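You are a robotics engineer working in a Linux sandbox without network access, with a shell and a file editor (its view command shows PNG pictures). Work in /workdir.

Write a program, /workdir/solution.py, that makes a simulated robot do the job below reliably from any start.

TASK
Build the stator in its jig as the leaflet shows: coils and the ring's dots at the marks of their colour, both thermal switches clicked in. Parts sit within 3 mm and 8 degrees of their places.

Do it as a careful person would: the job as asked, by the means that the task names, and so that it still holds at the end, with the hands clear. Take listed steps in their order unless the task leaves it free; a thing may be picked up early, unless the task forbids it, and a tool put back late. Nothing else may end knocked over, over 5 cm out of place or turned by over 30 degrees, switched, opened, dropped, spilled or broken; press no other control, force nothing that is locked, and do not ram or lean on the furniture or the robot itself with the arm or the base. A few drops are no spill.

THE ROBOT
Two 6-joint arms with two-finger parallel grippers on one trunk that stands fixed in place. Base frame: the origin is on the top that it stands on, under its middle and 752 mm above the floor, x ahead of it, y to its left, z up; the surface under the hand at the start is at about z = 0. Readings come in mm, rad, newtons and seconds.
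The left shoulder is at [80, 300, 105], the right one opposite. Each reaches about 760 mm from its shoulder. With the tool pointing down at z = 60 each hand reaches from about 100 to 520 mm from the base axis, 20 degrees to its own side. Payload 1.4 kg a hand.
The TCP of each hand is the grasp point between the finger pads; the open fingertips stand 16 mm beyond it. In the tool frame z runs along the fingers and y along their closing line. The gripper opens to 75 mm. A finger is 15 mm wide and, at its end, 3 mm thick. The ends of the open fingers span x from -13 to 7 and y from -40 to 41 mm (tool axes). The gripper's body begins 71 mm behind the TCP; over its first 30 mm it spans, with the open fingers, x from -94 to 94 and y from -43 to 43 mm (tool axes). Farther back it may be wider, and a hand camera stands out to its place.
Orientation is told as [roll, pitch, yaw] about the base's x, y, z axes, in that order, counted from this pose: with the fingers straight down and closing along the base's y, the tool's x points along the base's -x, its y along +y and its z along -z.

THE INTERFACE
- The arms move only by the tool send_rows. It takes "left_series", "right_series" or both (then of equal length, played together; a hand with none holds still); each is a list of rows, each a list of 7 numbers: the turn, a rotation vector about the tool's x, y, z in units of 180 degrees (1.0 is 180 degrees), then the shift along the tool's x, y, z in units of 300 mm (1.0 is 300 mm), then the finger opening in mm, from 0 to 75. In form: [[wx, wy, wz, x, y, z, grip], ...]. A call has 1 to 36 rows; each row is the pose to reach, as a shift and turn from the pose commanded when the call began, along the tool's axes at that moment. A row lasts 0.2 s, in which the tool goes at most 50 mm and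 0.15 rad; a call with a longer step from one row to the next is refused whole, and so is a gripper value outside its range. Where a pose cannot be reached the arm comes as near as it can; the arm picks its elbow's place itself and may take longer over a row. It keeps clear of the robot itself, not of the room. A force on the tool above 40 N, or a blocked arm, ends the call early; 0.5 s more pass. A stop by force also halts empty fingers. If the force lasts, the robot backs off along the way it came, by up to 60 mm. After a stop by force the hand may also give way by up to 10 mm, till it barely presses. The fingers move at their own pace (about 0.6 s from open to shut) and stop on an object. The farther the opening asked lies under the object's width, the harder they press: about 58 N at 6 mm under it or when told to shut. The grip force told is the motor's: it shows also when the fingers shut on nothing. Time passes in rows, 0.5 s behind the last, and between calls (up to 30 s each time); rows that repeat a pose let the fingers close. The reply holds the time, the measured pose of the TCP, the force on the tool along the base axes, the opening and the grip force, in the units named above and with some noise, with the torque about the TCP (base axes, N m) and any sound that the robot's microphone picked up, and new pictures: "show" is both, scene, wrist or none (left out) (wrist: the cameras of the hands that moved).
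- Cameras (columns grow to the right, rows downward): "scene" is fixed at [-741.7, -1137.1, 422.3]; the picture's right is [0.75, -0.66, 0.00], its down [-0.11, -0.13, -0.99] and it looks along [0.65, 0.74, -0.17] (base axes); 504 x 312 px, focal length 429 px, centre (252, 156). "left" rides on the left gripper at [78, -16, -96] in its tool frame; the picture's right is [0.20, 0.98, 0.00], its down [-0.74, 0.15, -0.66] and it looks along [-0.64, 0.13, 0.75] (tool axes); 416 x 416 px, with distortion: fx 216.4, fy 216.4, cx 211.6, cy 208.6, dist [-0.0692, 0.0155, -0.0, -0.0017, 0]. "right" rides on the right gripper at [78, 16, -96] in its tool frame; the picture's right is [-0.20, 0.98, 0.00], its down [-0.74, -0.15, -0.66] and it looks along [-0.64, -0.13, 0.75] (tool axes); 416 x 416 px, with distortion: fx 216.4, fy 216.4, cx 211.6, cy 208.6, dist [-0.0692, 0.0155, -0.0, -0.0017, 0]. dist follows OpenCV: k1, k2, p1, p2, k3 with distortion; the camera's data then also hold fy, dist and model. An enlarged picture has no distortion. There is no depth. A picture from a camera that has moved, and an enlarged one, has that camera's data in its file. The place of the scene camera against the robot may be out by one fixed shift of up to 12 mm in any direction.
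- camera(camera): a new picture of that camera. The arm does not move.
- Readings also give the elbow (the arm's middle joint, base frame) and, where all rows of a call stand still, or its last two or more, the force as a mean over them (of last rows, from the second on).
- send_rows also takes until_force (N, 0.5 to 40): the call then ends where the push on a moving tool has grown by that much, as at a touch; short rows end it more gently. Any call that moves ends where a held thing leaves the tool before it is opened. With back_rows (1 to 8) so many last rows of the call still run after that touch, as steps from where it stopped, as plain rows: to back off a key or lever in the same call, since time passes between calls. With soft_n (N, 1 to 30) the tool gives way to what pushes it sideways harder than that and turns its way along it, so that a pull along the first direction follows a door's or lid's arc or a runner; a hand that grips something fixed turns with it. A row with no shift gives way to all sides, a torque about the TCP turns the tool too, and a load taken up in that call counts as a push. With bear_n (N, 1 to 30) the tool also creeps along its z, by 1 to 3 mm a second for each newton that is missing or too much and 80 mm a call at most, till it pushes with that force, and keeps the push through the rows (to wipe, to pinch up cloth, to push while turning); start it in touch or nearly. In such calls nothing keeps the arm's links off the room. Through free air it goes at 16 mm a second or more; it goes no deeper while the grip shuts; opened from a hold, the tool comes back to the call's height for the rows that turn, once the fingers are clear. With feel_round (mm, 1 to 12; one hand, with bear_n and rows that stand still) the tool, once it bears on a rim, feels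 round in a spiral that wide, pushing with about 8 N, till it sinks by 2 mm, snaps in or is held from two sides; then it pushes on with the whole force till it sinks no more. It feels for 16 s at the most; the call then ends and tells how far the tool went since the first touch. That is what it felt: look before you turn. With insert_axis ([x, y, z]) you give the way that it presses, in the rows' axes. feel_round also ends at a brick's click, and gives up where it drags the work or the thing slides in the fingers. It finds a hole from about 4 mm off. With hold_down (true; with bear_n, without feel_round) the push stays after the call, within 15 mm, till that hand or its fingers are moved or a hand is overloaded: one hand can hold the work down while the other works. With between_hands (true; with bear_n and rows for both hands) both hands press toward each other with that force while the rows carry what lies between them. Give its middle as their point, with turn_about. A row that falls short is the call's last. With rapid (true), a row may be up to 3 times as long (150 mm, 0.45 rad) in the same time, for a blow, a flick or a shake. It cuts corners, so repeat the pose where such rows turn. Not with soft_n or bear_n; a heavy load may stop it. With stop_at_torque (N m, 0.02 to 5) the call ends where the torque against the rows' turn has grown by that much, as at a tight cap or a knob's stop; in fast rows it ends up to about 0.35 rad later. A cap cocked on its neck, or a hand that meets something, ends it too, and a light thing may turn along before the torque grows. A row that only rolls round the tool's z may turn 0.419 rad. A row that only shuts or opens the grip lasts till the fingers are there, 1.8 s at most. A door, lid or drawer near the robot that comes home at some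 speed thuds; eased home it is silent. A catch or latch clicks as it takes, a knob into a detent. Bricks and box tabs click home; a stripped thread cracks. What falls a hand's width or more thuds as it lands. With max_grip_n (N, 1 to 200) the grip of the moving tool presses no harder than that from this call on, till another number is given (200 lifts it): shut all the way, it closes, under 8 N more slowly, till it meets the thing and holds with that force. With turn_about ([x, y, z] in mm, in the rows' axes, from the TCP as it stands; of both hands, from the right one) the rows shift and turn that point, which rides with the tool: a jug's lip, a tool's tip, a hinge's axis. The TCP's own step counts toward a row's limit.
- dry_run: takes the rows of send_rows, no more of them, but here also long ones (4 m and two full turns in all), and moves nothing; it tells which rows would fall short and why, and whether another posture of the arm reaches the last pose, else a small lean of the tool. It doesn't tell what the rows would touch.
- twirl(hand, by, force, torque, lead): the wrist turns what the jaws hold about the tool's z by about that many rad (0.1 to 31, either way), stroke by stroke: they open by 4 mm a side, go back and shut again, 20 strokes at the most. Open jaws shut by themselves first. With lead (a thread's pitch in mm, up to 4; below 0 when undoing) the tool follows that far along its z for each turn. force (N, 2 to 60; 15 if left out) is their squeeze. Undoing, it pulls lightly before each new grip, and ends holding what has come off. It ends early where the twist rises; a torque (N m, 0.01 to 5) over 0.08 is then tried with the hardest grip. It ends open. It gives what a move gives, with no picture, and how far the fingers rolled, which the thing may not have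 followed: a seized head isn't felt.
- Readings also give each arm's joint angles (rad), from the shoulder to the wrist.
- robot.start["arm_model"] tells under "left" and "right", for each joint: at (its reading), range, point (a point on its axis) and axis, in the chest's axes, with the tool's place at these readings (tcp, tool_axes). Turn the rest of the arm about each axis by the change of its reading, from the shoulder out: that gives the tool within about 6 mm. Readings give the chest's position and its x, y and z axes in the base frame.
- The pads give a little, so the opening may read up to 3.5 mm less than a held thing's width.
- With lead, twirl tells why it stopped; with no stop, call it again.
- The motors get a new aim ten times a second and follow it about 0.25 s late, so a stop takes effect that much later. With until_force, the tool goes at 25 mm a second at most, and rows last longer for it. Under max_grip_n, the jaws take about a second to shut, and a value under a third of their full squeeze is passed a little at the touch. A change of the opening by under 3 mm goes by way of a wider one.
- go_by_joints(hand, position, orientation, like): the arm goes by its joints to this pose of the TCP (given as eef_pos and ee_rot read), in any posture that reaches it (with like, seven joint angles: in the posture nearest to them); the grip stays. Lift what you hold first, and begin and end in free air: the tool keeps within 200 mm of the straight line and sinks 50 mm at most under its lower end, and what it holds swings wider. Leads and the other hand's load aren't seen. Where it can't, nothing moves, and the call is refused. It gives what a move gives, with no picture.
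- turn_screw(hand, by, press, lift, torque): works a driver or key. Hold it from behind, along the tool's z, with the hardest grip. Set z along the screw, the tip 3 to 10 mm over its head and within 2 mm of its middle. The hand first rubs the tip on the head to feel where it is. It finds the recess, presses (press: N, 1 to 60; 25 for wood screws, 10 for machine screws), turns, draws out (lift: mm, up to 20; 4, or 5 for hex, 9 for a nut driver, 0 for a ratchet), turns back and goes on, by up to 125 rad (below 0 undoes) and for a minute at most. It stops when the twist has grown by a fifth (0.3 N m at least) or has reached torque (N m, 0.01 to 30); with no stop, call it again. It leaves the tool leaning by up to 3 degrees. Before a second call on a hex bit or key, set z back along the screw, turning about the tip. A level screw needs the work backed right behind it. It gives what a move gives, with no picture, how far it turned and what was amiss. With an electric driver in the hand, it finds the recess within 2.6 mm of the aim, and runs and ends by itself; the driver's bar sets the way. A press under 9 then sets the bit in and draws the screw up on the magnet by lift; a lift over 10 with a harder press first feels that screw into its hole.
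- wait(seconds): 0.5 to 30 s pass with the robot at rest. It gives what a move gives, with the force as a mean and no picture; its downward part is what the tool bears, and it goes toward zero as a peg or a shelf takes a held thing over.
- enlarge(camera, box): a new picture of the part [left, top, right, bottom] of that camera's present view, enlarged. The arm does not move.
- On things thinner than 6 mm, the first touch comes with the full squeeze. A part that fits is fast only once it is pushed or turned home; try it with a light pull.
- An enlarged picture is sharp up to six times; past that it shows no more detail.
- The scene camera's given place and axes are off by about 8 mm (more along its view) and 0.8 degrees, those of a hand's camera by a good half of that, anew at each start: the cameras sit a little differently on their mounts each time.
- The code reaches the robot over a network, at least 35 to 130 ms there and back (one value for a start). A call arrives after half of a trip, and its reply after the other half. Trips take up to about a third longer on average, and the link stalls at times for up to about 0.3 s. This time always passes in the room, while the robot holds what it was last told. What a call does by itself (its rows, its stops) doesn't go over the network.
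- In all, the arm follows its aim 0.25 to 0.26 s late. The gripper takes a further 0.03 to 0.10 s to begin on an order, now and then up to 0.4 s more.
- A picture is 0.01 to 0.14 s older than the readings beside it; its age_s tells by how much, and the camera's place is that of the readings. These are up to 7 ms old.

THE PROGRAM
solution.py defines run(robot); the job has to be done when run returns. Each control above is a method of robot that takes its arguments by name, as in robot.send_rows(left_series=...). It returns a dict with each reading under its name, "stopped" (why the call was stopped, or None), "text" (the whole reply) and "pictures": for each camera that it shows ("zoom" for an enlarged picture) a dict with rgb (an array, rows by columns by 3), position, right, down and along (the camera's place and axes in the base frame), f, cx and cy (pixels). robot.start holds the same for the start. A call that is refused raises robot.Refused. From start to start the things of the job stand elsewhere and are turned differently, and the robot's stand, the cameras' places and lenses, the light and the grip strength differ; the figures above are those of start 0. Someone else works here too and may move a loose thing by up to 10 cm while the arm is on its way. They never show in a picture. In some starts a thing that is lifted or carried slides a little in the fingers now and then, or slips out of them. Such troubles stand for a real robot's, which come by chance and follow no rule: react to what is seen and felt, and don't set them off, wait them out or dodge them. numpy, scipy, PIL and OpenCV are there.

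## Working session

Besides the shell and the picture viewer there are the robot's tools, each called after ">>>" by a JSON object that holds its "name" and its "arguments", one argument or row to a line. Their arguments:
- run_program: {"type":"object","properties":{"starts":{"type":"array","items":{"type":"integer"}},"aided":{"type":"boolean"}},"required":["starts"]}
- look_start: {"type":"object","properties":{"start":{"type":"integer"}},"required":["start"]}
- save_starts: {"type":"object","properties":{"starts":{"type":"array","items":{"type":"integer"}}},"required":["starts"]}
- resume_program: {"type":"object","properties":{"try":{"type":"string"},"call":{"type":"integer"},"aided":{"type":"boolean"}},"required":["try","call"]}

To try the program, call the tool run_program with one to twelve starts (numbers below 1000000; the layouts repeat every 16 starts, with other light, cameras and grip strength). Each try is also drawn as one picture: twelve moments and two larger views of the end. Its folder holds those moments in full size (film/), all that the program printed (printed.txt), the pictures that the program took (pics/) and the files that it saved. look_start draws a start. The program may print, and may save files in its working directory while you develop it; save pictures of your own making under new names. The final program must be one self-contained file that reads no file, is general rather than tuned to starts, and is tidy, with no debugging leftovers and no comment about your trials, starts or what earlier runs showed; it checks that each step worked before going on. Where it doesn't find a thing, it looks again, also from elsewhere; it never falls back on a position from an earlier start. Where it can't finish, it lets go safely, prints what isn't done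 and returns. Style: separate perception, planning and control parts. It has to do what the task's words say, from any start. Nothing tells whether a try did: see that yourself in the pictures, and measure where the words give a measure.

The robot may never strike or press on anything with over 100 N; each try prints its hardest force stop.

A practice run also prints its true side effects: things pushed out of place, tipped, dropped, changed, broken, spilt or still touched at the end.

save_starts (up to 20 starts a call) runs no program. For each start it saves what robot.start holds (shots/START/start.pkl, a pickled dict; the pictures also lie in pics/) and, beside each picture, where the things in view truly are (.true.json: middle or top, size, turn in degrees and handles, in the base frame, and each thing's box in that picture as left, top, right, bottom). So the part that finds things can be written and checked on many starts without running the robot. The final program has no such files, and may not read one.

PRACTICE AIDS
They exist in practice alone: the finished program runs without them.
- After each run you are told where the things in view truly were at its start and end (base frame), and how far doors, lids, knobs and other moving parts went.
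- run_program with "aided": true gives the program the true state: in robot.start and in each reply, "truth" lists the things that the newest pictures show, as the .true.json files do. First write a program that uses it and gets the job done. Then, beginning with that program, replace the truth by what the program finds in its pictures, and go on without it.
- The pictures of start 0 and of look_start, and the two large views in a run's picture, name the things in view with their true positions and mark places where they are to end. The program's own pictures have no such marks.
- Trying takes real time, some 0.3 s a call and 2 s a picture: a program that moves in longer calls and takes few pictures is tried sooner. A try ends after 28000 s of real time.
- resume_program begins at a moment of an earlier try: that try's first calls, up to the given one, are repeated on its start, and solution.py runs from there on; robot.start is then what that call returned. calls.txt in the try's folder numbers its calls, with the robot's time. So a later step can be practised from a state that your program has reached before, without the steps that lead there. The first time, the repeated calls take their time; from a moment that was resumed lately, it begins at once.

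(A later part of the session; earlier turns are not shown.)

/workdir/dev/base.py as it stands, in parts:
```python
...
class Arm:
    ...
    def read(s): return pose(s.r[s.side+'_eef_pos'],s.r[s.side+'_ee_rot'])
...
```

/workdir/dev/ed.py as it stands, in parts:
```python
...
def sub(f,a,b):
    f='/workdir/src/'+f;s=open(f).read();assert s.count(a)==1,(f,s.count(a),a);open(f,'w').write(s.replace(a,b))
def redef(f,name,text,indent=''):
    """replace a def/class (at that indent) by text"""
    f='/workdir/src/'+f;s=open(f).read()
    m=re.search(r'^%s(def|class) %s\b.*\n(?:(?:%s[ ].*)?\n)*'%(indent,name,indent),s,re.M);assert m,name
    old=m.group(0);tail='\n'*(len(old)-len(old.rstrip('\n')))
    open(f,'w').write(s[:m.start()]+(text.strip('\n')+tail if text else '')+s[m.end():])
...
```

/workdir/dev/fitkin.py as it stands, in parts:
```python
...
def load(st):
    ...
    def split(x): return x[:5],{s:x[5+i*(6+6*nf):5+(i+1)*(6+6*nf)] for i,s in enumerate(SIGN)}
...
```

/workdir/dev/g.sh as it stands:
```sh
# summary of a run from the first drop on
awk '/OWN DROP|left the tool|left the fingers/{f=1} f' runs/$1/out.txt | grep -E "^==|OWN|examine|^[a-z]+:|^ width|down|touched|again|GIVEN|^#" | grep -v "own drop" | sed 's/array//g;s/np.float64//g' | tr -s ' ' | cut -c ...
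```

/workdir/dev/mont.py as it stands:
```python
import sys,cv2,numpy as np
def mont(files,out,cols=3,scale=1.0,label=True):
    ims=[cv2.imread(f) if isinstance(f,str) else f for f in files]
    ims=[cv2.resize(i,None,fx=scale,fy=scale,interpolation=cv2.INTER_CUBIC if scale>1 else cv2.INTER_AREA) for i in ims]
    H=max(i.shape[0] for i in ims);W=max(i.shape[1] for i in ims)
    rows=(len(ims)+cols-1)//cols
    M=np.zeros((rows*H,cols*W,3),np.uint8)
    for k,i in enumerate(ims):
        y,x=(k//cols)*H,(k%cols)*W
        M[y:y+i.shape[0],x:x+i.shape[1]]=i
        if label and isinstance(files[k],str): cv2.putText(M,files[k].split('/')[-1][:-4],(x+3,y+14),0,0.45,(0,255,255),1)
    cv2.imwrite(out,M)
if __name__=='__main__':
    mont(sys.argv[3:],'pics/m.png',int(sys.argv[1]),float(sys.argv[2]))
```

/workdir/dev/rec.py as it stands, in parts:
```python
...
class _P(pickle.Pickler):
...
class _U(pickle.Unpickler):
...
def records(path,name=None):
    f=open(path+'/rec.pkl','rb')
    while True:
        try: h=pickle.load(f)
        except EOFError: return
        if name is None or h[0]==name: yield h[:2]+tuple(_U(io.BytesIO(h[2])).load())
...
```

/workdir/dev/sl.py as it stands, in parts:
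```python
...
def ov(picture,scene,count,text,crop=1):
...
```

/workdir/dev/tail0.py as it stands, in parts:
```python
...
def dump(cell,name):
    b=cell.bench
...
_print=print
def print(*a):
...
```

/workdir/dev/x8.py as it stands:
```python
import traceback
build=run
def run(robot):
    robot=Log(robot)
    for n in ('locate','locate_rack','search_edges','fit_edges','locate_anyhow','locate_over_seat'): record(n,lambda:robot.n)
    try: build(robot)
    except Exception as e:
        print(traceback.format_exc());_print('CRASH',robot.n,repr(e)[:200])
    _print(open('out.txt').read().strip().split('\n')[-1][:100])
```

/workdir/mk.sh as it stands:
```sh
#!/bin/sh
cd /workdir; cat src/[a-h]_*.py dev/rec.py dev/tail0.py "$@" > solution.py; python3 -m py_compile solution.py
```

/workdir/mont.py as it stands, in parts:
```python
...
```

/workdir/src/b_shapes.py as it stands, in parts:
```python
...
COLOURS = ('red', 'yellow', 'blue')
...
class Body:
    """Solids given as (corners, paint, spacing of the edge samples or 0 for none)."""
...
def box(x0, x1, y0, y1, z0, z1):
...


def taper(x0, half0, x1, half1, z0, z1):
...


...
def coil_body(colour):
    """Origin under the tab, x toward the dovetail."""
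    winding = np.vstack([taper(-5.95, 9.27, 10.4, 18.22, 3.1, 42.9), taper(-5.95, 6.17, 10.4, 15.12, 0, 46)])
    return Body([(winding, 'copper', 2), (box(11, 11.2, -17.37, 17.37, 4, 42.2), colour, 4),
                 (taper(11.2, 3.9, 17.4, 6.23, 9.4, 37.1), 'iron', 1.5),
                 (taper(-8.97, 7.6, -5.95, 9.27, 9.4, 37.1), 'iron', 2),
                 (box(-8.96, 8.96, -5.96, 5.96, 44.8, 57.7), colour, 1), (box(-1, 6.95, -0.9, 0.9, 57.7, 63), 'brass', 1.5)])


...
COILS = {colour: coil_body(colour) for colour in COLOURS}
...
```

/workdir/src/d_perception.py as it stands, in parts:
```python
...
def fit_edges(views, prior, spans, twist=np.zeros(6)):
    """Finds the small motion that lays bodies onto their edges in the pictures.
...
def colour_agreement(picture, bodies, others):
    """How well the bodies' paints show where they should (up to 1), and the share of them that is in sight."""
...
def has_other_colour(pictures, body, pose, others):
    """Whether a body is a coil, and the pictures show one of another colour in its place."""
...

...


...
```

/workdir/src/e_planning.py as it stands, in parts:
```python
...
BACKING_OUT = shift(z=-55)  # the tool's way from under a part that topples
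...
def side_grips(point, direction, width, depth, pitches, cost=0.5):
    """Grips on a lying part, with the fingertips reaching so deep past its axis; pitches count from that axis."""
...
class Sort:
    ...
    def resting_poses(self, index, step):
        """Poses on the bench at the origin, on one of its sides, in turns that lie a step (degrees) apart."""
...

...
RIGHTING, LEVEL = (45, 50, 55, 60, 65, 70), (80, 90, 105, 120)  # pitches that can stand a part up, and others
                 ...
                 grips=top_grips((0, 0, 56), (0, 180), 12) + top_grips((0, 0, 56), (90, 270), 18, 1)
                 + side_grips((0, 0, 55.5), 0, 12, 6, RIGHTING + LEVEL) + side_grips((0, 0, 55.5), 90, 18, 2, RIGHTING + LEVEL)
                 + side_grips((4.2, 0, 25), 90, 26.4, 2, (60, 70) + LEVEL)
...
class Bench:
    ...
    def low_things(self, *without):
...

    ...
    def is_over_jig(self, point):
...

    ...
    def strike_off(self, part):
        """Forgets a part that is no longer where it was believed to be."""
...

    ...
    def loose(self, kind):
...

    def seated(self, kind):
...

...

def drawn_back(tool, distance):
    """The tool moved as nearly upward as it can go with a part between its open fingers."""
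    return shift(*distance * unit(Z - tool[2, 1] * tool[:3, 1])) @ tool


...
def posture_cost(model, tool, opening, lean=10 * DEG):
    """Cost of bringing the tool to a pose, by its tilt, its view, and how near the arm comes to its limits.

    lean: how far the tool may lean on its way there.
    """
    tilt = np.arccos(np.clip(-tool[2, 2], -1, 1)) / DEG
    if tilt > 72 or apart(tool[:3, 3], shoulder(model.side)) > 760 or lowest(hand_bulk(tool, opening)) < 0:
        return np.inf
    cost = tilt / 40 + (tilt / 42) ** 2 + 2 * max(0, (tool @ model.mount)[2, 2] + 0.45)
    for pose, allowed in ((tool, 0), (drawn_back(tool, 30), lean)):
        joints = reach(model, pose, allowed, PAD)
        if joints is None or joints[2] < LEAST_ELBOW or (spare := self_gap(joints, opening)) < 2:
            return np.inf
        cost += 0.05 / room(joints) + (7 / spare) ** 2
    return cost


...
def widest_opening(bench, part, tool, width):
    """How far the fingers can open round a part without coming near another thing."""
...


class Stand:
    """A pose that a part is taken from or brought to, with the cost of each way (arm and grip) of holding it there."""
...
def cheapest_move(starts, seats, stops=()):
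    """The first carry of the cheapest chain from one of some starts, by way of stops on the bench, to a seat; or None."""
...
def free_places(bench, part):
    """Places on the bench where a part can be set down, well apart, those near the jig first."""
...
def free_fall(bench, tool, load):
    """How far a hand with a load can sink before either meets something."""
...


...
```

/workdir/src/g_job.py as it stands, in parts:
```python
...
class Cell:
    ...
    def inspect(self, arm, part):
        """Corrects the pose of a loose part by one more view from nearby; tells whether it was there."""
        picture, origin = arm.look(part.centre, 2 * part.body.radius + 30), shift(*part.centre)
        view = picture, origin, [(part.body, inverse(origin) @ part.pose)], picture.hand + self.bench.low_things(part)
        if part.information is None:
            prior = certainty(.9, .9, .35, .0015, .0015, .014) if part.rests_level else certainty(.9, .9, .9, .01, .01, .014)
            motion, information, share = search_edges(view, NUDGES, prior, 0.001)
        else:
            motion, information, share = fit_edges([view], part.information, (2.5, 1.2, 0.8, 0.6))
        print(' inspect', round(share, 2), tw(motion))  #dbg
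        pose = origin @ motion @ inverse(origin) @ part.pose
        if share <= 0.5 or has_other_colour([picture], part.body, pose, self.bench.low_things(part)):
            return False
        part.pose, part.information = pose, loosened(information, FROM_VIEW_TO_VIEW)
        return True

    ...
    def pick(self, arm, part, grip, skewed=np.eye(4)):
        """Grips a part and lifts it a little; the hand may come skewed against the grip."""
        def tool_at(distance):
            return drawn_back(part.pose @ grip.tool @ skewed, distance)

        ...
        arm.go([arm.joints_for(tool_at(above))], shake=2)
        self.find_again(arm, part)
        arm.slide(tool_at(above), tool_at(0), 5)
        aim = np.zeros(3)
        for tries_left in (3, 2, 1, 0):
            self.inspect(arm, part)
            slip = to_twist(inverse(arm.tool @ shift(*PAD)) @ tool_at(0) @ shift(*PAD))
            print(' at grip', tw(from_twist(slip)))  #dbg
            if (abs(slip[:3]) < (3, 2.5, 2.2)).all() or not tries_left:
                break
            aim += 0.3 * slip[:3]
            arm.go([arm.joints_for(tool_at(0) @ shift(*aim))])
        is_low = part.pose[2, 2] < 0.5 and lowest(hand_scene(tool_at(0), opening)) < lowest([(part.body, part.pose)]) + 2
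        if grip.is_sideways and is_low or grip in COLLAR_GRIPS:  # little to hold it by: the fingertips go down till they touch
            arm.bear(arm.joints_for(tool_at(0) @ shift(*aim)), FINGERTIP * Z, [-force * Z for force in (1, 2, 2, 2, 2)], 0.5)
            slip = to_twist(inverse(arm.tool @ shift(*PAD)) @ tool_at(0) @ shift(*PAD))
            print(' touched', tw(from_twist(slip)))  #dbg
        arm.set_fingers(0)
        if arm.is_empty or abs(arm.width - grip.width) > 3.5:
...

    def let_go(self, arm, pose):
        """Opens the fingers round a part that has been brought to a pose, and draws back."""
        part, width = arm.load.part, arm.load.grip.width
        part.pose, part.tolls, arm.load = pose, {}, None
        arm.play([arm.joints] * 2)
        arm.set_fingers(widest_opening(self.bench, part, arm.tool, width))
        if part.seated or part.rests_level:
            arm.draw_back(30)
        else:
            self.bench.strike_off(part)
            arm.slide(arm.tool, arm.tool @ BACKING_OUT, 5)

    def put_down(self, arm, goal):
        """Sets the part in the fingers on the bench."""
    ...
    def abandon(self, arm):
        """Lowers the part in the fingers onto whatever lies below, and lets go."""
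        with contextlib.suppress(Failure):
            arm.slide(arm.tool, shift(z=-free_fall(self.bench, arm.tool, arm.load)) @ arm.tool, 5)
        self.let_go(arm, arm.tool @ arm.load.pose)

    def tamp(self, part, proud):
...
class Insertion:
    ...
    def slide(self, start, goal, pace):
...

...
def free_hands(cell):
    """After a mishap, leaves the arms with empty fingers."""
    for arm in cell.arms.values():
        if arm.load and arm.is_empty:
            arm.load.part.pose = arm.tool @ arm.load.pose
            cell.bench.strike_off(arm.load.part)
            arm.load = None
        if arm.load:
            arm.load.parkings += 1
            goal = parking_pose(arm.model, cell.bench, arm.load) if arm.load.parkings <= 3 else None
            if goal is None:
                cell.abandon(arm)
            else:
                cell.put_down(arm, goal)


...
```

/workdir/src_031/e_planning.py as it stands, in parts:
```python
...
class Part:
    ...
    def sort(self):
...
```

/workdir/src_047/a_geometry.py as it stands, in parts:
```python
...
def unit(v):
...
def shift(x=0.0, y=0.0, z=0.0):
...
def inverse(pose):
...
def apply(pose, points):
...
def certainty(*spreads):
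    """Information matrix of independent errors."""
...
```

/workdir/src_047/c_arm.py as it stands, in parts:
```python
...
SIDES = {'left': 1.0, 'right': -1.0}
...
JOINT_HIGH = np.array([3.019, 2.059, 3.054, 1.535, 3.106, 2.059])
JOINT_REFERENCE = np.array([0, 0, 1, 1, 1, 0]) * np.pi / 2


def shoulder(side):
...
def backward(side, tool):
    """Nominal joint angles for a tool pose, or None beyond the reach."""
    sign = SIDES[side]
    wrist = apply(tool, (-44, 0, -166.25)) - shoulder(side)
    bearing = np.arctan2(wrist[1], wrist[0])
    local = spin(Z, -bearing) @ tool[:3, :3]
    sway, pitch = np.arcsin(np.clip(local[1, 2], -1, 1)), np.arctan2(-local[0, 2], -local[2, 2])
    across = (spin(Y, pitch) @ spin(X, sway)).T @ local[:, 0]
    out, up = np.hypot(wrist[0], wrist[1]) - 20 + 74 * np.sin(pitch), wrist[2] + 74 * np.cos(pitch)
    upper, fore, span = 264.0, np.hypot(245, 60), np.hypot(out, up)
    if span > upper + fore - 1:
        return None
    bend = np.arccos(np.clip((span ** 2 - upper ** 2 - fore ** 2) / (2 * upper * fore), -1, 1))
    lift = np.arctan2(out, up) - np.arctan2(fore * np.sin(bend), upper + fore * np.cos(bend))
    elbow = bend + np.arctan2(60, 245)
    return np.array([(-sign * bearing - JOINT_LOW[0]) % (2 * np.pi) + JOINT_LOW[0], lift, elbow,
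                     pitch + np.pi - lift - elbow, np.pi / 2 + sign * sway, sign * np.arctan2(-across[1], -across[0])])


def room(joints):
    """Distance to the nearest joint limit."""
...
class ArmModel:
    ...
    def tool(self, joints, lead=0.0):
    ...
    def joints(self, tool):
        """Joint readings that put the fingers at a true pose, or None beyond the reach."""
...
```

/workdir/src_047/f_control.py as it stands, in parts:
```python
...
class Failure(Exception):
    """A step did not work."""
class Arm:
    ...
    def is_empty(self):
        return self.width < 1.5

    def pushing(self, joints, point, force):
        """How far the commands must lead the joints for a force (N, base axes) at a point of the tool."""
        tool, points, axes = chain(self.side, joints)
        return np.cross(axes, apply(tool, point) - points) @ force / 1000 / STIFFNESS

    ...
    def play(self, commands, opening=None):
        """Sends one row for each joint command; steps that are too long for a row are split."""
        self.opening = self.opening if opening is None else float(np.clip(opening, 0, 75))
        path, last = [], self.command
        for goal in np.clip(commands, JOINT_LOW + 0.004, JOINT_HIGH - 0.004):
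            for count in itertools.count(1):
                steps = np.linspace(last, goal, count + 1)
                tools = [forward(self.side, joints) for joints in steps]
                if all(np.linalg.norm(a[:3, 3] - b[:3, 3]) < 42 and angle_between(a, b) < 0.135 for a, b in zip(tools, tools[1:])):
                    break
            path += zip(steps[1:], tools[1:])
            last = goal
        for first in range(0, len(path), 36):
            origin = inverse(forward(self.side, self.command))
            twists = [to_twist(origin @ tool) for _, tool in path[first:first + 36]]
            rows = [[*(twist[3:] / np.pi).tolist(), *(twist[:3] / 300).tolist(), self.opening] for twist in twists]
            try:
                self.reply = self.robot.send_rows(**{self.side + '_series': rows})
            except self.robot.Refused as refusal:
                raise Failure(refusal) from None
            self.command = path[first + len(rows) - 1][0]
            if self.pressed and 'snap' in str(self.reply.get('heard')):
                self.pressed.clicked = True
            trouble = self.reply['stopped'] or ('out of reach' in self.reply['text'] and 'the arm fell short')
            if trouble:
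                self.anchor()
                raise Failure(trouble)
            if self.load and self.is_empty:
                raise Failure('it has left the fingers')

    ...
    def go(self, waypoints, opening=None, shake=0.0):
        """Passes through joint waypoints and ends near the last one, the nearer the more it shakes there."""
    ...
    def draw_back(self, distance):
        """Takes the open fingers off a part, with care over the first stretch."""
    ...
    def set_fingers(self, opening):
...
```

```bash
cd /workdir && cat > dev/t37.py <<'EOF'
exec(open('/workdir/dev/sl.py').read())
out=[]
for run in sorted(glob.glob('/workdir/runs/04[3-8]*')):
  if not os.path.exists(run+'/rec.pkl'): continue
  for name,n,a,k,r in records(run):
    if name in('fit_edges','search_edges'):
        picture,origin,movers,others=a[0][0] if name=='fit_edges' else a[0]
        if len(movers)!=1 or abs(origin[:3,:3]-np.eye(3)).max()>1e-9: continue
        body,pose=movers[0][0],origin@r[0]@movers[0][1]
        if body in COILS.values() and (pose[2,2]<0.9 or n%7==0) or r[-1]<0.56:
            out.append((run[-12:],n,picture,body,pose,others,r[-1]))
b=io.BytesIO();_P(b).dump(out);open('/workdir/dev/insp.pkl','wb').write(b.getvalue())
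ims=[]
for run,n,picture,body,pose,others,share in out:
    if share<0.56:
        ag=colour_agreement(picture,[(body,pose)],others)
        print(run,n,round(share,2),np.array(ag),pose[2,:3])
        if share>0.33:
            ims.append(ov(picture,[(body,pose)]+others,1,'%s %d %.2f %.2f'%(run[-3:],n,share,ag[0])))
mont(ims[:40],'/workdir/pics/m.png',8,0.6)
print(len(out))
EOF
time python3 dev/t37.py
```

```text
043_start109 508 0.49 [0.46 1.  ] [ 0.28 -0.96  0.02]
043_start109 615 0.54 [0.49 1.  ] [-0. -0.  1.]
043_start109 617 0.53 [0.44 1.  ] [-0. -0.  1.]
043_start109 654 0.07 [-0.74  0.95] [-1. -0. -0.]
043_start109 656 0.18 [-0.55  1.  ] [-1. -0. -0.]
043_start109 658 0.16 [-0.56  1.  ] [-1. -0. -0.]
043_start109 660 0.07 [-0.62  1.  ] [-1. -0. -0.]
043_start109 667 0.07 [-0.59  1.  ] [-1. -0. -0.]
043_start109 674 0.52 [0.74 1.  ] [-1.  0.  0.]
043_start109 727 0.26 [0.48 1.  ] [-1. -0. -0.]
/043_start96 443 0.4 [0.48 0.88] [-0. -0.  1.]
/043_start99 371 0.16 [0.87 0.99] [ 1.   -0.01  0.01]
/043_start99 671 0.55 [0.69 1.  ] [ 0. -1.  0.]
/043_start99 673 0.52 [0.53 1.  ] [ 0. -1.  0.]
/043_start99 675 0.5 [0.37 1.  ] [ 0. -1.  0.]
/045_start96 139 0.51 [0.46 0.82] [-0. -0. -1.]
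/045_start96 141 0.51 [0.5  0.82] [-0. -0. -1.]
/045_start96 143 0.53 [0.46 0.82] [-0.  0. -1.]
/045_start96 145 0.55 [0.47 0.82] [-0.  0. -1.]
046_start101 113 0.16 [-0.07  1.  ] [ 0.05  0.78 -0.62]
046_start109 152 0.42 [0.67 0.84] [-0. -0. -1.]
046_start109 163 0.56 [0.7  0.86] [-0.  0. -1.]
046_start109 165 0.46 [0.67 0.84] [-0.  0. -1.]
046_start109 178 0.5 [0.66 0.84] [-0.  0. -1.]
046_start109 180 0.48 [0.57 0.83] [-0.  0. -1.]
/046_start96 122 0.55 [0.69 0.87] [-0.  0. -1.]
/046_start96 124 0.52 [0.66 0.85] [-0.  0. -1.]
/046_start96 126 0.48 [0.56 0.83] [-0. -0. -1.]
/046_start96 166 0.23 [0.17 1.  ] [0. 0. 1.]
/046_start96 232 0.22 [0.41 0.8 ] [-0.81  0.33  0.48]
047_start201 101 0.22 [-0.04  0.95] [0. 0. 1.]
047_start205 517 0.55 [0.84 1.  ] [ 0. -0.  1.]
047_start206 133 0.09 [-0.2   0.93] [-0.  0.  1.]
048_start200 316 0.52 [0.75 0.94] [1. 0. 0.]
048_start200 320 0.54 [0.68 0.89] [1. 0. 0.]
048_start200 322 0.52 [0.67 0.87] [1. 0. 0.]
048_start200 341 0.36 [0.66 0.99] [ 1. -0.  0.]
048_start200 343 0.39 [0.66 0.99] [ 1. -0.  0.]
048_start200 345 0.4 [0.65 0.99] [ 1. -0.  0.]
048_start200 347 0.41 [0.64 0.99] [ 1. -0.  0.]
048_start200 362 0.56 [0.51 1.  ] [0.51 0.86 0.01]
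048_start200 365 0.54 [0.36 1.  ] [0.51 0.86 0.01]
048_start201 97 0.16 [-0.28  0.93] [0. 0. 1.]
048_start201 110 0.55 [0.69 0.88] [-0.  0.  1.]
048_start201 202 0.54 [0.72 1.  ] [-1. -0.  0.]
048_start201 204 0.53 [0.72 0.99] [-1. -0. -0.]
048_start201 206 0.5 [0.68 1.  ] [-1. -0. -0.]
048_start201 365 0.52 [0.74 1.  ] [ 1.  0. -0.]
048_start201 367 0.5 [0.73 1.  ] [ 1.  0. -0.]
048_start206 183 0.55 [0.79 1.  ] [ 0.48  0.88 -0.  ]
048_start206 324 0.54 [0.47 0.91] [-1. -0.  0.]
048_start206 326 0.54 [0.44 0.91] [-1. -0.  0.]
048_start206 328 0.55 [0.48 0.92] [-1. -0.  0.]
048_start211 199 0.22 [0.21 1.  ] [ 1.  0. -0.]
048_start211 214 0.55 [0.48 0.83] [ 0.98 -0.    0.19]
048_start211 216 0.5 [0.48 0.82] [ 0.98 -0.    0.19]
048_start211 218 0.46 [0.45 0.81] [ 0.98 -0.    0.19]
048_start211 220 0.42 [0.48 0.82] [ 0.98 -0.    0.19]
048_start211 238 0.56 [0.63 0.99] [ 1. -0. -0.]
048_start211 240 0.54 [0.62 0.96] [ 1. -0. -0.]
048_start211 469 0.43 [0.77 1.  ] [1. 0. 0.]
048_start211 479 0.54 [0.77 1.  ] [1. 0. 0.]
048_start211 481 0.51 [0.73 1.  ] [ 1. -0.  0.]
048_start211 483 0.55 [0.68 1.  ] [1. 0. 0.]
048_start211 485 0.3 [0.49 1.  ] [ 1. -0.  0.]
048_start211 487 0.18 [0.16 1.  ] [1. 0. 0.]
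048_start211 489 0.2 [0.13 1.  ] [1. 0. 0.]
048_start211 496 0.25 [-0.09  1.  ] [1. 0. 0.]
048_start211 506 0.54 [0.59 1.  ] [ 0.48  0.88 -0.  ]
174
real	0m46.668s
user	0m37.136s
sys	0m9.499s
```

View /workdir/pics/m.png

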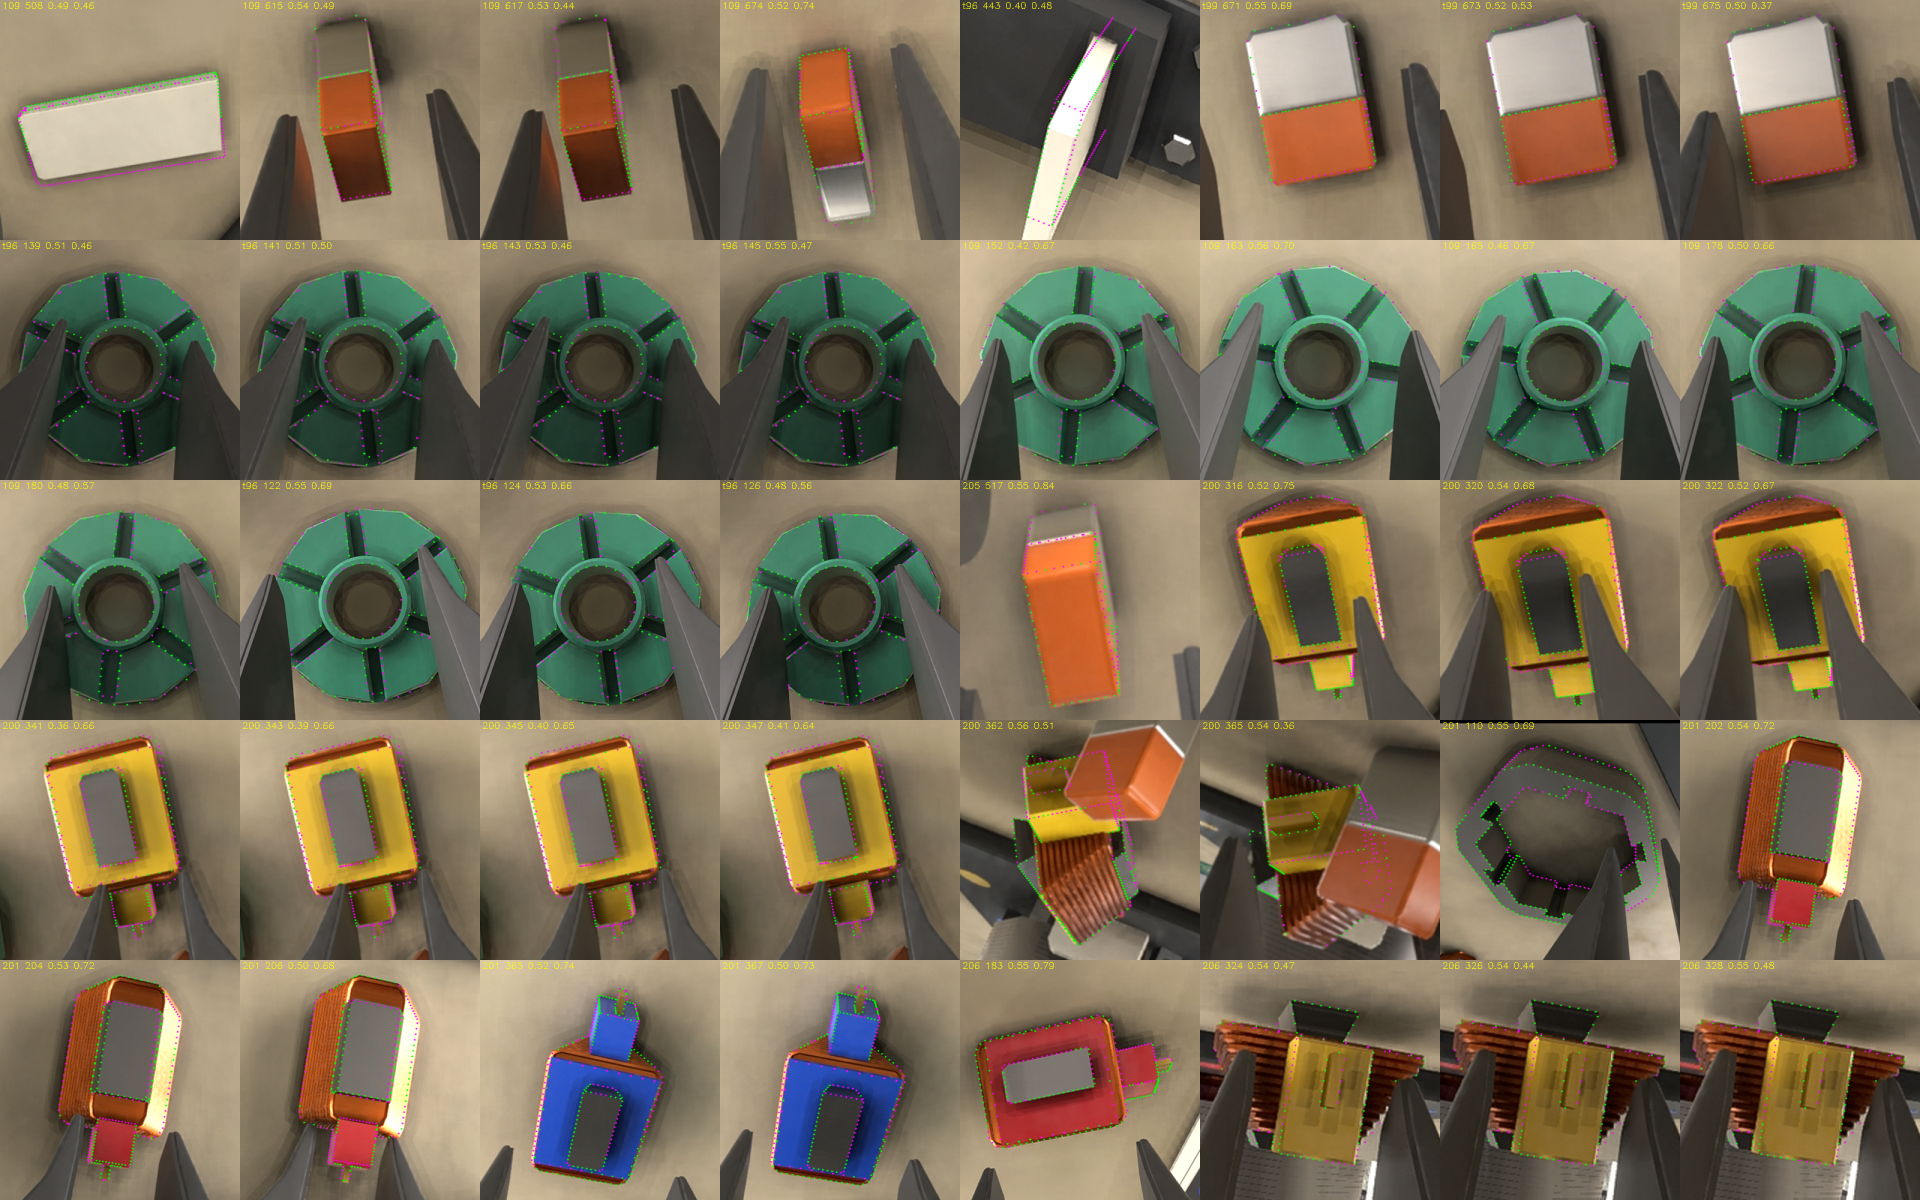

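```bash
cd /workdir && cat > dev/t38.py <<'EOF'
exec(open('/workdir/dev/sl.py').read())
out=_U(io.BytesIO(open('/workdir/dev/insp.pkl','rb').read())).load()
out=[o for o in out if o[3] in COILS.values() and o[6]>0.33]
def mk(colour,p):
    winding = np.vstack([taper(-5.95, 9.27, 10.4, p['wh'], 3.1, 42.9), taper(-5.95, 6.17, 10.4, p['wh']-3.1, p['w0'], p['w1'])])
    return Body([(winding, 'copper', 2), (box(11, 11.2, -p['ph'], p['ph'], p['p0'], p['p1']), colour, p['ps']),
                 (taper(11.2, 3.9, 17.4, 6.23, p['d0'], p['d1']), 'iron', 1.5),
                 (taper(-8.97, 7.6, -5.95, 9.27, p['d0'], p['d1']), 'iron', 2),
                 (box(-8.96, 8.96, -5.96, 5.96, 44.8, p['t1']), colour, 1), (box(-1, 6.95, -0.9, 0.9, p['t1'], 63), 'brass', 1.5)])
base=dict(wh=18.22,w0=0,w1=46,ph=17.37,p0=4,p1=42.2,ps=4,d0=9.4,d1=37.1,t1=57.7)
def ev(p):
    B={c:mk(c,p) for c in COLOURS};S=[]
    for run,n,picture,body,pose,others,share in out:
        c=[c for c in COLOURS if COILS[c] is body][0];o=shift(*apply(pose,body.centre))
        S.append((pose[2,2]>0.9,fit_edges([(picture,o,[(B[c],inverse(o)@pose)],others)],certainty(.9,.9,.35,.0015,.0015,.014),(1.2,.8,.6))[2]))
    S=np.array(S);return S[S[:,0]==1,1].mean().round(3),S[S[:,0]==0,1].mean().round(3)
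print(len(out),ev(base))
for d in (dict(p1=42.7),dict(p1=43.1),dict(p0=3.5),dict(p0=4.4),dict(w0=0.5),dict(wh=17.9),dict(ph=17.6),dict(d0=9.8),dict(d1=37.5),dict(t1=58),dict(ps=2,p1=43),dict(w1=46.4),dict(w1=45.6)):
    print(d,ev({**base,**d}),flush=True)
EOF
time python3 dev/t38.py
```

```text
134 (np.float64(0.774), np.float64(0.617))
{'p1': 42.7} (np.float64(0.791), np.float64(0.623))
{'p1': 43.1} (np.float64(0.791), np.float64(0.636))
{'p0': 3.5} (np.float64(0.77), np.float64(0.611))
{'p0': 4.4} (np.float64(0.77), np.float64(0.615))
{'w0': 0.5} (np.float64(0.772), np.float64(0.621))
{'wh': 17.9} (np.float64(0.712), np.float64(0.622))
{'ph': 17.6} (np.float64(0.78), np.float64(0.625))
{'d0': 9.8} (np.float64(0.772), np.float64(0.614))
{'d1': 37.5} (np.float64(0.768), np.float64(0.609))
{'t1': 58} (np.float64(0.741), np.float64(0.615))
{'ps': 2, 'p1': 43} (np.float64(0.796), np.float64(0.644))
{'w1': 46.4} (np.float64(0.766), np.float64(0.612))
{'w1': 45.6} (np.float64(0.768), np.float64(0.618))
real	0m34.560s
user	0m33.290s
sys	0m1.500s
```

```bash
cd /workdir/dev && cat > do.py <<'EOF'
from ed import *
sub('b_shapes.py',"(box(11, 11.2, -17.37, 17.37, 4, 42.2), colour, 4)","(box(11, 11.2, -17.55, 17.55, 4, 43), colour, 2.5)")
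sub('e_planning.py',"side_grips((0, 0, 55.5), 0, 12, 6, RIGHTING + LEVEL) + side_grips((0, 0, 55.5), 90, 18, 2, RIGHTING + LEVEL)",
 "side_grips((0, 0, 56.5), 0, 12, 6, RIGHTING + LEVEL) + side_grips((0, 0, 56.5), 90, 18, 2, RIGHTING + LEVEL)")
redef('e_planning.py','drawn_back','''
def drawn_back(tool, distance, is_slanted=False):
    """The tool moved as nearly upward as it can go with a part between its open fingers, or half way toward its own axis."""
    return shift(*distance * unit(Z - tool[2, 1] * tool[:3, 1] - is_slanted * tool[:3, 2])) @ tool
''')
sub('e_planning.py',"        cost += 0.05 / room(joints) + (7 / spare) ** 2\n","        cost += 0.05 / room(joints) + (7 / spare) ** 2 + 0.1 / np.tan(min(joints[2] - STRAIGHT_ELBOW, 1.5)) ** 2\n")
sub('c_arm.py',"    elbow = bend + np.arctan2(60, 245)\n","    elbow = bend + STRAIGHT_ELBOW\n")
sub('c_arm.py',"JOINT_REFERENCE = np.array([0, 0, 1, 1, 1, 0]) * np.pi / 2\n","JOINT_REFERENCE = np.array([0, 0, 1, 1, 1, 0]) * np.pi / 2\nSTRAIGHT_ELBOW = np.arctan2(60, 245)\n")
sub('g_job.py',"            return drawn_back(part.pose @ grip.tool @ skewed, distance)","            return drawn_back(part.pose @ grip.tool @ skewed, distance, grip.is_sideways)")
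sub('g_job.py',"""            if (abs(slip[:3]) < (3, 2.5, 2.2)).all() or not tries_left:
                break
""","""            if np.linalg.norm(slip[:3]) > 5.5 + 1.5 * tries_left:
                arm.draw_back(30)
                raise Failure('something is in the way of the fingers')
            if (abs(slip[:3]) < (3, 2.5, 2.2)).all() or not tries_left:
                break
""")
sub('g_job.py',"""        pose = origin @ motion @ inverse(origin) @ part.pose
        if share <= 0.5 or has_other_colour([picture], part.body, pose, self.bench.low_things(part)):
            return False
""","""        pose, others = origin @ motion @ inverse(origin) @ part.pose, self.bench.low_things(part)
        least_share = 0.35 if colour_agreement(picture, [(part.body, pose)], picture.hand + others)[0] > 0.57 else 0.5
        if share <= least_share or has_other_colour([picture], part.body, pose, others):
            return False
""")
sub('f_control.py',"""        return self.width < 1.5
""","""        return self.width < 1.5

    @property
    def has_lost_hold(self):
        return bool(self.load) and (self.is_empty or self.width < self.load.grip.width - 5)
""")
sub('f_control.py',"""            if self.load and self.is_empty:
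                raise Failure('it has left the fingers')""","""            if self.has_lost_hold:
                raise Failure('it has slipped out of the grip')""")
sub('g_job.py','''        """Lowers the part in the fingers onto whatever lies below, and lets go."""
        with contextlib.suppress(Failure):
            arm.slide(arm.tool, shift(z=-free_fall(self.bench, arm.tool, arm.load)) @ arm.tool, 5)
        self.let_go(arm, arm.tool @ arm.load.pose)
''','''        """Lowers the part in the fingers onto whatever lies below and lets go; it then has to be looked for anew."""
        with contextlib.suppress(Failure):
            arm.slide(arm.tool, shift(z=-free_fall(self.bench, arm.tool, arm.load)) @ arm.tool, 5)
        self.let_go(arm, arm.tool @ arm.load.pose, is_sure=False)
''')
sub('g_job.py','''    def let_go(self, arm, pose):
''','''    def let_go(self, arm, pose, is_sure=True):
''')
sub('g_job.py','''        arm.play([arm.joints] * 2)
        arm.set_fingers(widest_opening(self.bench, part, arm.tool, width))
        if part.seated or part.rests_level:
            arm.draw_back(30)
        else:
            self.bench.strike_off(part)
            arm.slide(arm.tool, arm.tool @ BACKING_OUT, 5)
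''','''        opening, stays = widest_opening(self.bench, part, arm.tool, width), part.seated or part.rests_level
        if not (stays and is_sure):
            self.bench.strike_off(part)
        arm.play([arm.joints] * 2)
        arm.set_fingers(opening)
        if stays or self.bench.is_over_jig(part.centre):
            arm.draw_back(30)
        else:
            arm.slide(arm.tool, arm.tool @ BACKING_OUT, 5)
''')
sub('g_job.py',"if arm.load.parkings <= 3 else None","if arm.load.parkings <= 3 and not arm.has_lost_hold else None")
EOF
python3 do.py; cd ..; grep -n "left the fingers" dev/*.py dev/*.sh | head; cat dev/x15.py dev/plan.py dev/reg.sh
```

```text
dev/do.py:38:                raise Failure('it has left the fingers')""","""            if self.has_lost_hold:
dev/g.sh:2:awk '/OWN DROP|left the tool|left the fingers/{f=1} f' runs/$1/out.txt | grep -E "^==|OWN|examine|^[a-z]+:|^ width|down|touched|again|GIVEN|^#" | grep -v "own drop" | sed 's/array//g;s/np.float64//g' | tr -s ' ' | cut -c1-150
_carry=carry;_TESTS=[(1,12.4),(2,46),(1,27.7),(1,36.4),(3,27.7),(4,36.4),(3,46)];_SEEN=[];_OFF=int(os.getcwd().split('start')[-1])
for _k in ('wedge','ring','switch'): del WANTED[_k]
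def carry(cell,kind):
    b=cell.bench
    if kind in COLOURS and len(_SEEN)<=sum(len(b.seated(c)) for c in COLOURS):
        rest,width=_TESTS[(len(_SEEN)+_OFF)%7];part=b.loose(kind)[0];_SEEN.append(part)
        place=list(itertools.islice(free_places(b,part),4))[(len(_SEEN)+_OFF)%4]
        goals=[Stand(cell.models,b,part,place@p,b.low_things()) for p in part.sort.resting_poses(rest,45)]
        for g in goals: g.is_seat=True
        m=cheapest_move([Stand(cell.models,b,part,part.pose,b.low_things(part))],goals)
        _print('TEST',kind,rest,width,m and round(m.cost,1),cell.arms['left'].robot.n);print('== TEST',kind,rest,width)
        if m is None: return
        arm=cell.arms[m.side];cell.pick(arm,part,m.grip);cell.put_down(arm,m.goal)
        part.tolls={(s,g.key):25 for s in SIDES for g in part.sort.grips if g.width!=width}
        return
    _carry(cell,kind)
Bench.missing=lambda self:{kind for kind,count in WANTED.items() if sum(part.kind==kind for part in self.parts)<count}|({'wedge'} if self.rack is None else set())
exec(open('/workdir/dev/sl.py').read())
def truth(n):
    T={}
    for f in glob.glob(f'/workdir/shots/{n}/pics/*.true.json'):
        for t in json.load(open(f))['things']: T[(t['name'],tuple(t['centre']))]=t['yaw']
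    return T
def nominal():
    st=pickle.load(open('/workdir/shots/0/start.pkl','rb'));M={}
    for s in SIDES:
        M[s]=ArmModel(s,inverse(reading(st,s))@camera_reading(st['pictures'][s]))
    return M
def bench_of(n):
    b=Bench();T=truth(n);W=sorted([(p,y) for (k,p),y in T.items() if 'wedge' in k]);mid=np.mean([W[0][0],W[-1][0]],0);a=W[0][1]*DEG
    R=shift(*mid[:2])@turn(Z,a);b.rack=RACK,R;b.marks=COLOURS*2
    b.jig=R@shift(-73,258,8)@turn(Z,np.pi/2)
    b.parts=[Part('wedge',WEDGE,R@s) for s in RACK_SLOTS]
    for (k,p),y in T.items():
        kind=k.split()[0] if 'coil' in k else k.split()[-1]
        if kind in WANTED and kind!='wedge':
            body={'yoke':YOKE,'switch':SWITCH,'ring':ring_body(b.marks),**COILS}[kind]
            b.parts.append(Part(kind,body,shift(*p[:2])@turn(Z,y*DEG)@shift(*-body.centre[:2])))
    return b
def play(M,b,kinds=WANTED,say=print):
    for kind in kinds:
        out=[]
        while b.loose(kind) and b.seats(kind):
            t=time.time();m=next_move(M,b,kind)
            if not m: out.append('NONE%s'%b.loose(kind)[0].centre[:2].round());b.parts.remove(b.loose(kind)[0]);continue
            tl=lambda p:round(np.arccos(-(p@m.grip.tool)[2,2])/DEG)
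            out.append('%s%s%.1f[%d,%d%s]%s'%(m.side[0],'' if m.is_final else '>',m.cost,tl(m.start),tl(m.goal),' L%d'%m.lift if m.lift else '','(%ds)'%(time.time()-t) if time.time()-t>4 else ''))
            m.part.pose,m.part.seated=m.goal,m.is_final
        if out: say(' ',kind,' '.join(out))
if __name__=='__main__' and len(sys.argv)>1:
    M=nominal()
    for n in eval(sys.argv[1]):
        L=[];play(M,bench_of(n),say=lambda *a:L.append(' '.join(a[1:])));print(n,' | '.join(L),flush=True)
(python3 dev/t15.py "{'042_start8':None,'042_start7':None,'041_start6':None,'041_start11':[117,159,242,272,421,439,483,563,574,511,525]}" > /tmp/a.txt &  python3 dev/t15.py "{'041_start12':[261,355,383,387,407,446,552,560,617,379,637]}" > /tmp/b.txt; wait); cat /tmp/a.txt /tmp/b.txt | sed 's/array//g;s/np.float64//' | cut -c1-200
```

```bash
cd /workdir && sed -i 's/left the fingers/left the fingers|slipped out/' dev/g.sh && (python3 dev/plan.py "range(0,8)" > /tmp/a.txt & python3 dev/plan.py "range(8,16)" > /tmp/b.txt; wait; cat /tmp/a.txt /tmp/b.txt)
cat > dev/x15.py <<'EOF'
_carry=carry;_TESTS=[(1,12),(2,18),(1,12),(4,12),(3,18),(1,18),(2,46)];_SEEN=[];_OFF=int(os.getcwd().split('start')[-1])
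_unf=unfinished
def unfinished(b): return [k for k in _unf(b) if k not in('wedge','ring','switch')]
def carry(cell,kind):
    b=cell.bench
    if kind in COLOURS and len(_SEEN)<=sum(len(b.seated(c)) for c in COLOURS):
        rest,width=_TESTS[(len(_SEEN)+_OFF)%7];part=b.loose(kind)[0];_SEEN.append(part)
        place=list(itertools.islice(free_places(b,part),4))[(len(_SEEN)+_OFF)%4]
        goals=[Stand(cell.models,b,part,place@p,b.low_things()) for p in part.sort.resting_poses(rest,45)]
        for g in goals: g.is_seat=True
        m=cheapest_move([Stand(cell.models,b,part,part.pose,b.low_things(part))],goals)
        _print('TEST',kind,rest,width,m and round(m.cost,1),cell.arms['left'].robot.n);print('== TEST',kind,rest,width)
        if m is None: return
        arm=cell.arms[m.side];cell.pick(arm,part,m.grip);cell.put_down(arm,m.goal)
        part.tolls={(s,g.key):25 for s in SIDES for g in part.sort.grips if g.width!=width}
        return
    _carry(cell,kind)
EOF
./mk.sh dev/x15.py dev/x8.py
```

```text
0 yoke l0.5[0,0] | red l0.7[0,0] l1.2[10,10] | yellow l1.3[10,10] l1.7[0,0] | blue l0.7[0,0] l2.8[0,0] | wedge r1.4[0,0] r2.6[10,10] r2.7[10,10] r2.8[10,10] r2.8[10,10] r3.0[20,20] | ring l1.2[0,0] | switch r1.6[10,10]
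1 yoke l0.6[0,0] | red r0.8[0,0] l1.2[10,10] | yellow r1.0[0,0] l1.8[10,10] | blue l2.0[0,0] l>7.1[20,20] r1.2[0,0] | wedge r1.0[0,0] r1.1[0,0] r1.2[0,0] r1.3[0,0] r2.6[10,10] r2.6[10,10] | ring r0.7[0,0] | switch r0.8[0,0]
2 yoke l0.5[0,0] | red l1.2[10,10] l1.7[0,0] | yellow r1.5[0,0] l1.8[0,0] | blue l2.0[10,10] l2.4[0,0] | wedge r1.4[0,0] r2.6[10,10] r2.7[10,10] r2.8[10,10] r2.8[10,10] r3.0[20,20] | ring l0.9[0,0] | switch r1.8[10,10]
3 yoke l0.6[0,0] | red l1.2[10,10] l1.4[10,10] | yellow l1.8[0,0] l2.1[0,0] | blue l2.4[10,10] l>11.2[40,40](7s) r1.5[10,10] | wedge r1.3[0,0] r1.6[0,0] r2.0[10,10] r2.0[10,10] r2.6[10,10] r2.7[10,10] | ring r1.1[0,0] | switch r1.2[10,10] r1.6[10,10]
4 yoke l0.5[0,0] | red l1.0[0,0] r1.5[10,10] | yellow l0.8[0,0] l1.5[10,10] | blue l>7.5[20,20] r1.7[0,0] l>13.0[55,55](9s) l1.3[10,10] | wedge r2.3[10,10] r2.6[10,10] r2.9[10,10] r3.0[20,20] r3.4[20,20] r5.2[30,30] | ring r0.6[0,0] | switch r0.8[0,0] r1.4[0,0]
5 yoke l0.4[0,0] | red l0.7[0,0] l0.8[0,0] | yellow l1.1[0,0] l2.4[20,20] | blue l0.7[0,0] l2.2[10,10] | wedge r2.2[0,0] r2.9[20,20] r3.1[20,20] r3.9[20,20] r4.4[20,20] r5.1[20,20]
6 yoke l0.8[0,0] | red r0.9[0,0] r1.4[10,10] | yellow l2.2[20,20] l2.4[10,10] | blue l2.7[10,10] l3.2[20,20] | wedge r1.2[0,0] r1.3[0,0] r1.6[0,0] r1.8[10,10] r2.6[10,10] r2.6[10,10] | ring r0.7[0,0] | switch r1.0[0,0]
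7 yoke l0.5[0,0] | red l1.2[10,10] l1.7[0,0] | yellow l1.3[10,10] l2.1[10,10] | blue l0.7[0,0] l0.8[0,0] | wedge r1.4[0,0] r2.6[10,10] r2.7[10,10] r2.8[10,10] r2.8[10,10] r3.0[20,20] | ring r1.4[10,10]
8 yoke l0.8[0,0] | red r1.2[10,10] l2.1[20,20] | yellow r1.7[10,10] l2.3[10,10] | blue l2.6[10,10] l3.2[20,20] | wedge r1.2[0,0] r1.3[0,0] r1.6[0,0] r1.8[10,10] r2.6[10,10] r2.6[10,10]
9 yoke l0.8[0,0] | red r0.9[0,0] l3.0[20,20] | yellow l2.3[20,20] l2.9[10,10] | blue r2.5[10,10] l2.6[10,10] | wedge r1.2[0,0] r1.3[0,0] r1.6[0,0] r1.8[10,10] r2.6[10,10] r2.6[10,10] | ring r4.5[30,30] | switch r1.0[0,0] r1.3[10,10]
10 yoke l0.7[0,0] | red l1.1[0,0] l1.7[0,0] | yellow l1.7[0,0] l2.5[10,10] | blue l0.7[0,0] l>10.5[40,40](6s) l0.8[0,0] | wedge r1.4[0,0] r2.6[10,10] r2.7[10,10] r2.8[10,10] r2.8[10,10] r3.0[20,20]
11 yoke l0.5[0,0] | red l2.0[20,20] l2.1[0,0] | yellow l1.3[10,10] l1.7[0,0] | blue l1.3[0,0] | wedge r1.4[0,0] r2.6[10,10] r2.7[10,10] r2.8[10,10] r2.8[10,10] r3.0[20,20] | ring l1.1[0,0] | switch r1.6[10,10] r2.3[20,20]
12 yoke l0.9[0,0] | red l2.1[20,20] | yellow l1.3[10,10] l2.3[20,20] | blue l2.7[10,10] l3.2[20,20] | wedge r1.2[0,0] r1.3[0,0] r1.6[0,0] r1.8[10,10] r2.6[10,10] r2.6[10,10] | ring r0.8[0,0] | switch r1.0[0,0]
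13 yoke l0.5[0,0] | red l0.7[0,0] | yellow l1.2[10,10] r1.8[0,0] | blue l0.7[0,0] l0.8[0,0] | wedge r1.4[0,0] r2.6[10,10] r2.7[10,10] r2.8[10,10] r2.8[10,10] r3.0[20,20] | ring l1.1[0,0] | switch r1.8[10,10] r>9.0[30,30] l2.1[20,20]
14 yoke r0.6[0,0] | red r1.3[0,0] r3.8[20,20] | yellow r1.3[10,10] | blue r1.2[0,0] r1.8[10,10] | wedge r5.3[30,30] r6.2[30,30] r14.4[45,45 L20](7s) r15.9[50,50 L20](7s) r17.3[55,55 L20](9s) r18.9[58,58 L20](9s) | ring r0.8[0,0] | switch r1.0[0,0] r2.0[0,0]
15 yoke l0.5[0,0] | red l0.7[0,0] l1.2[10,10] | yellow l1.2[10,10] r1.6[0,0] | blue l1.6[10,10] l4.1[10,10] | wedge r1.4[0,0] r2.6[10,10] r2.7[10,10] r2.8[10,10] r2.8[10,10] r3.0[20,20]
```

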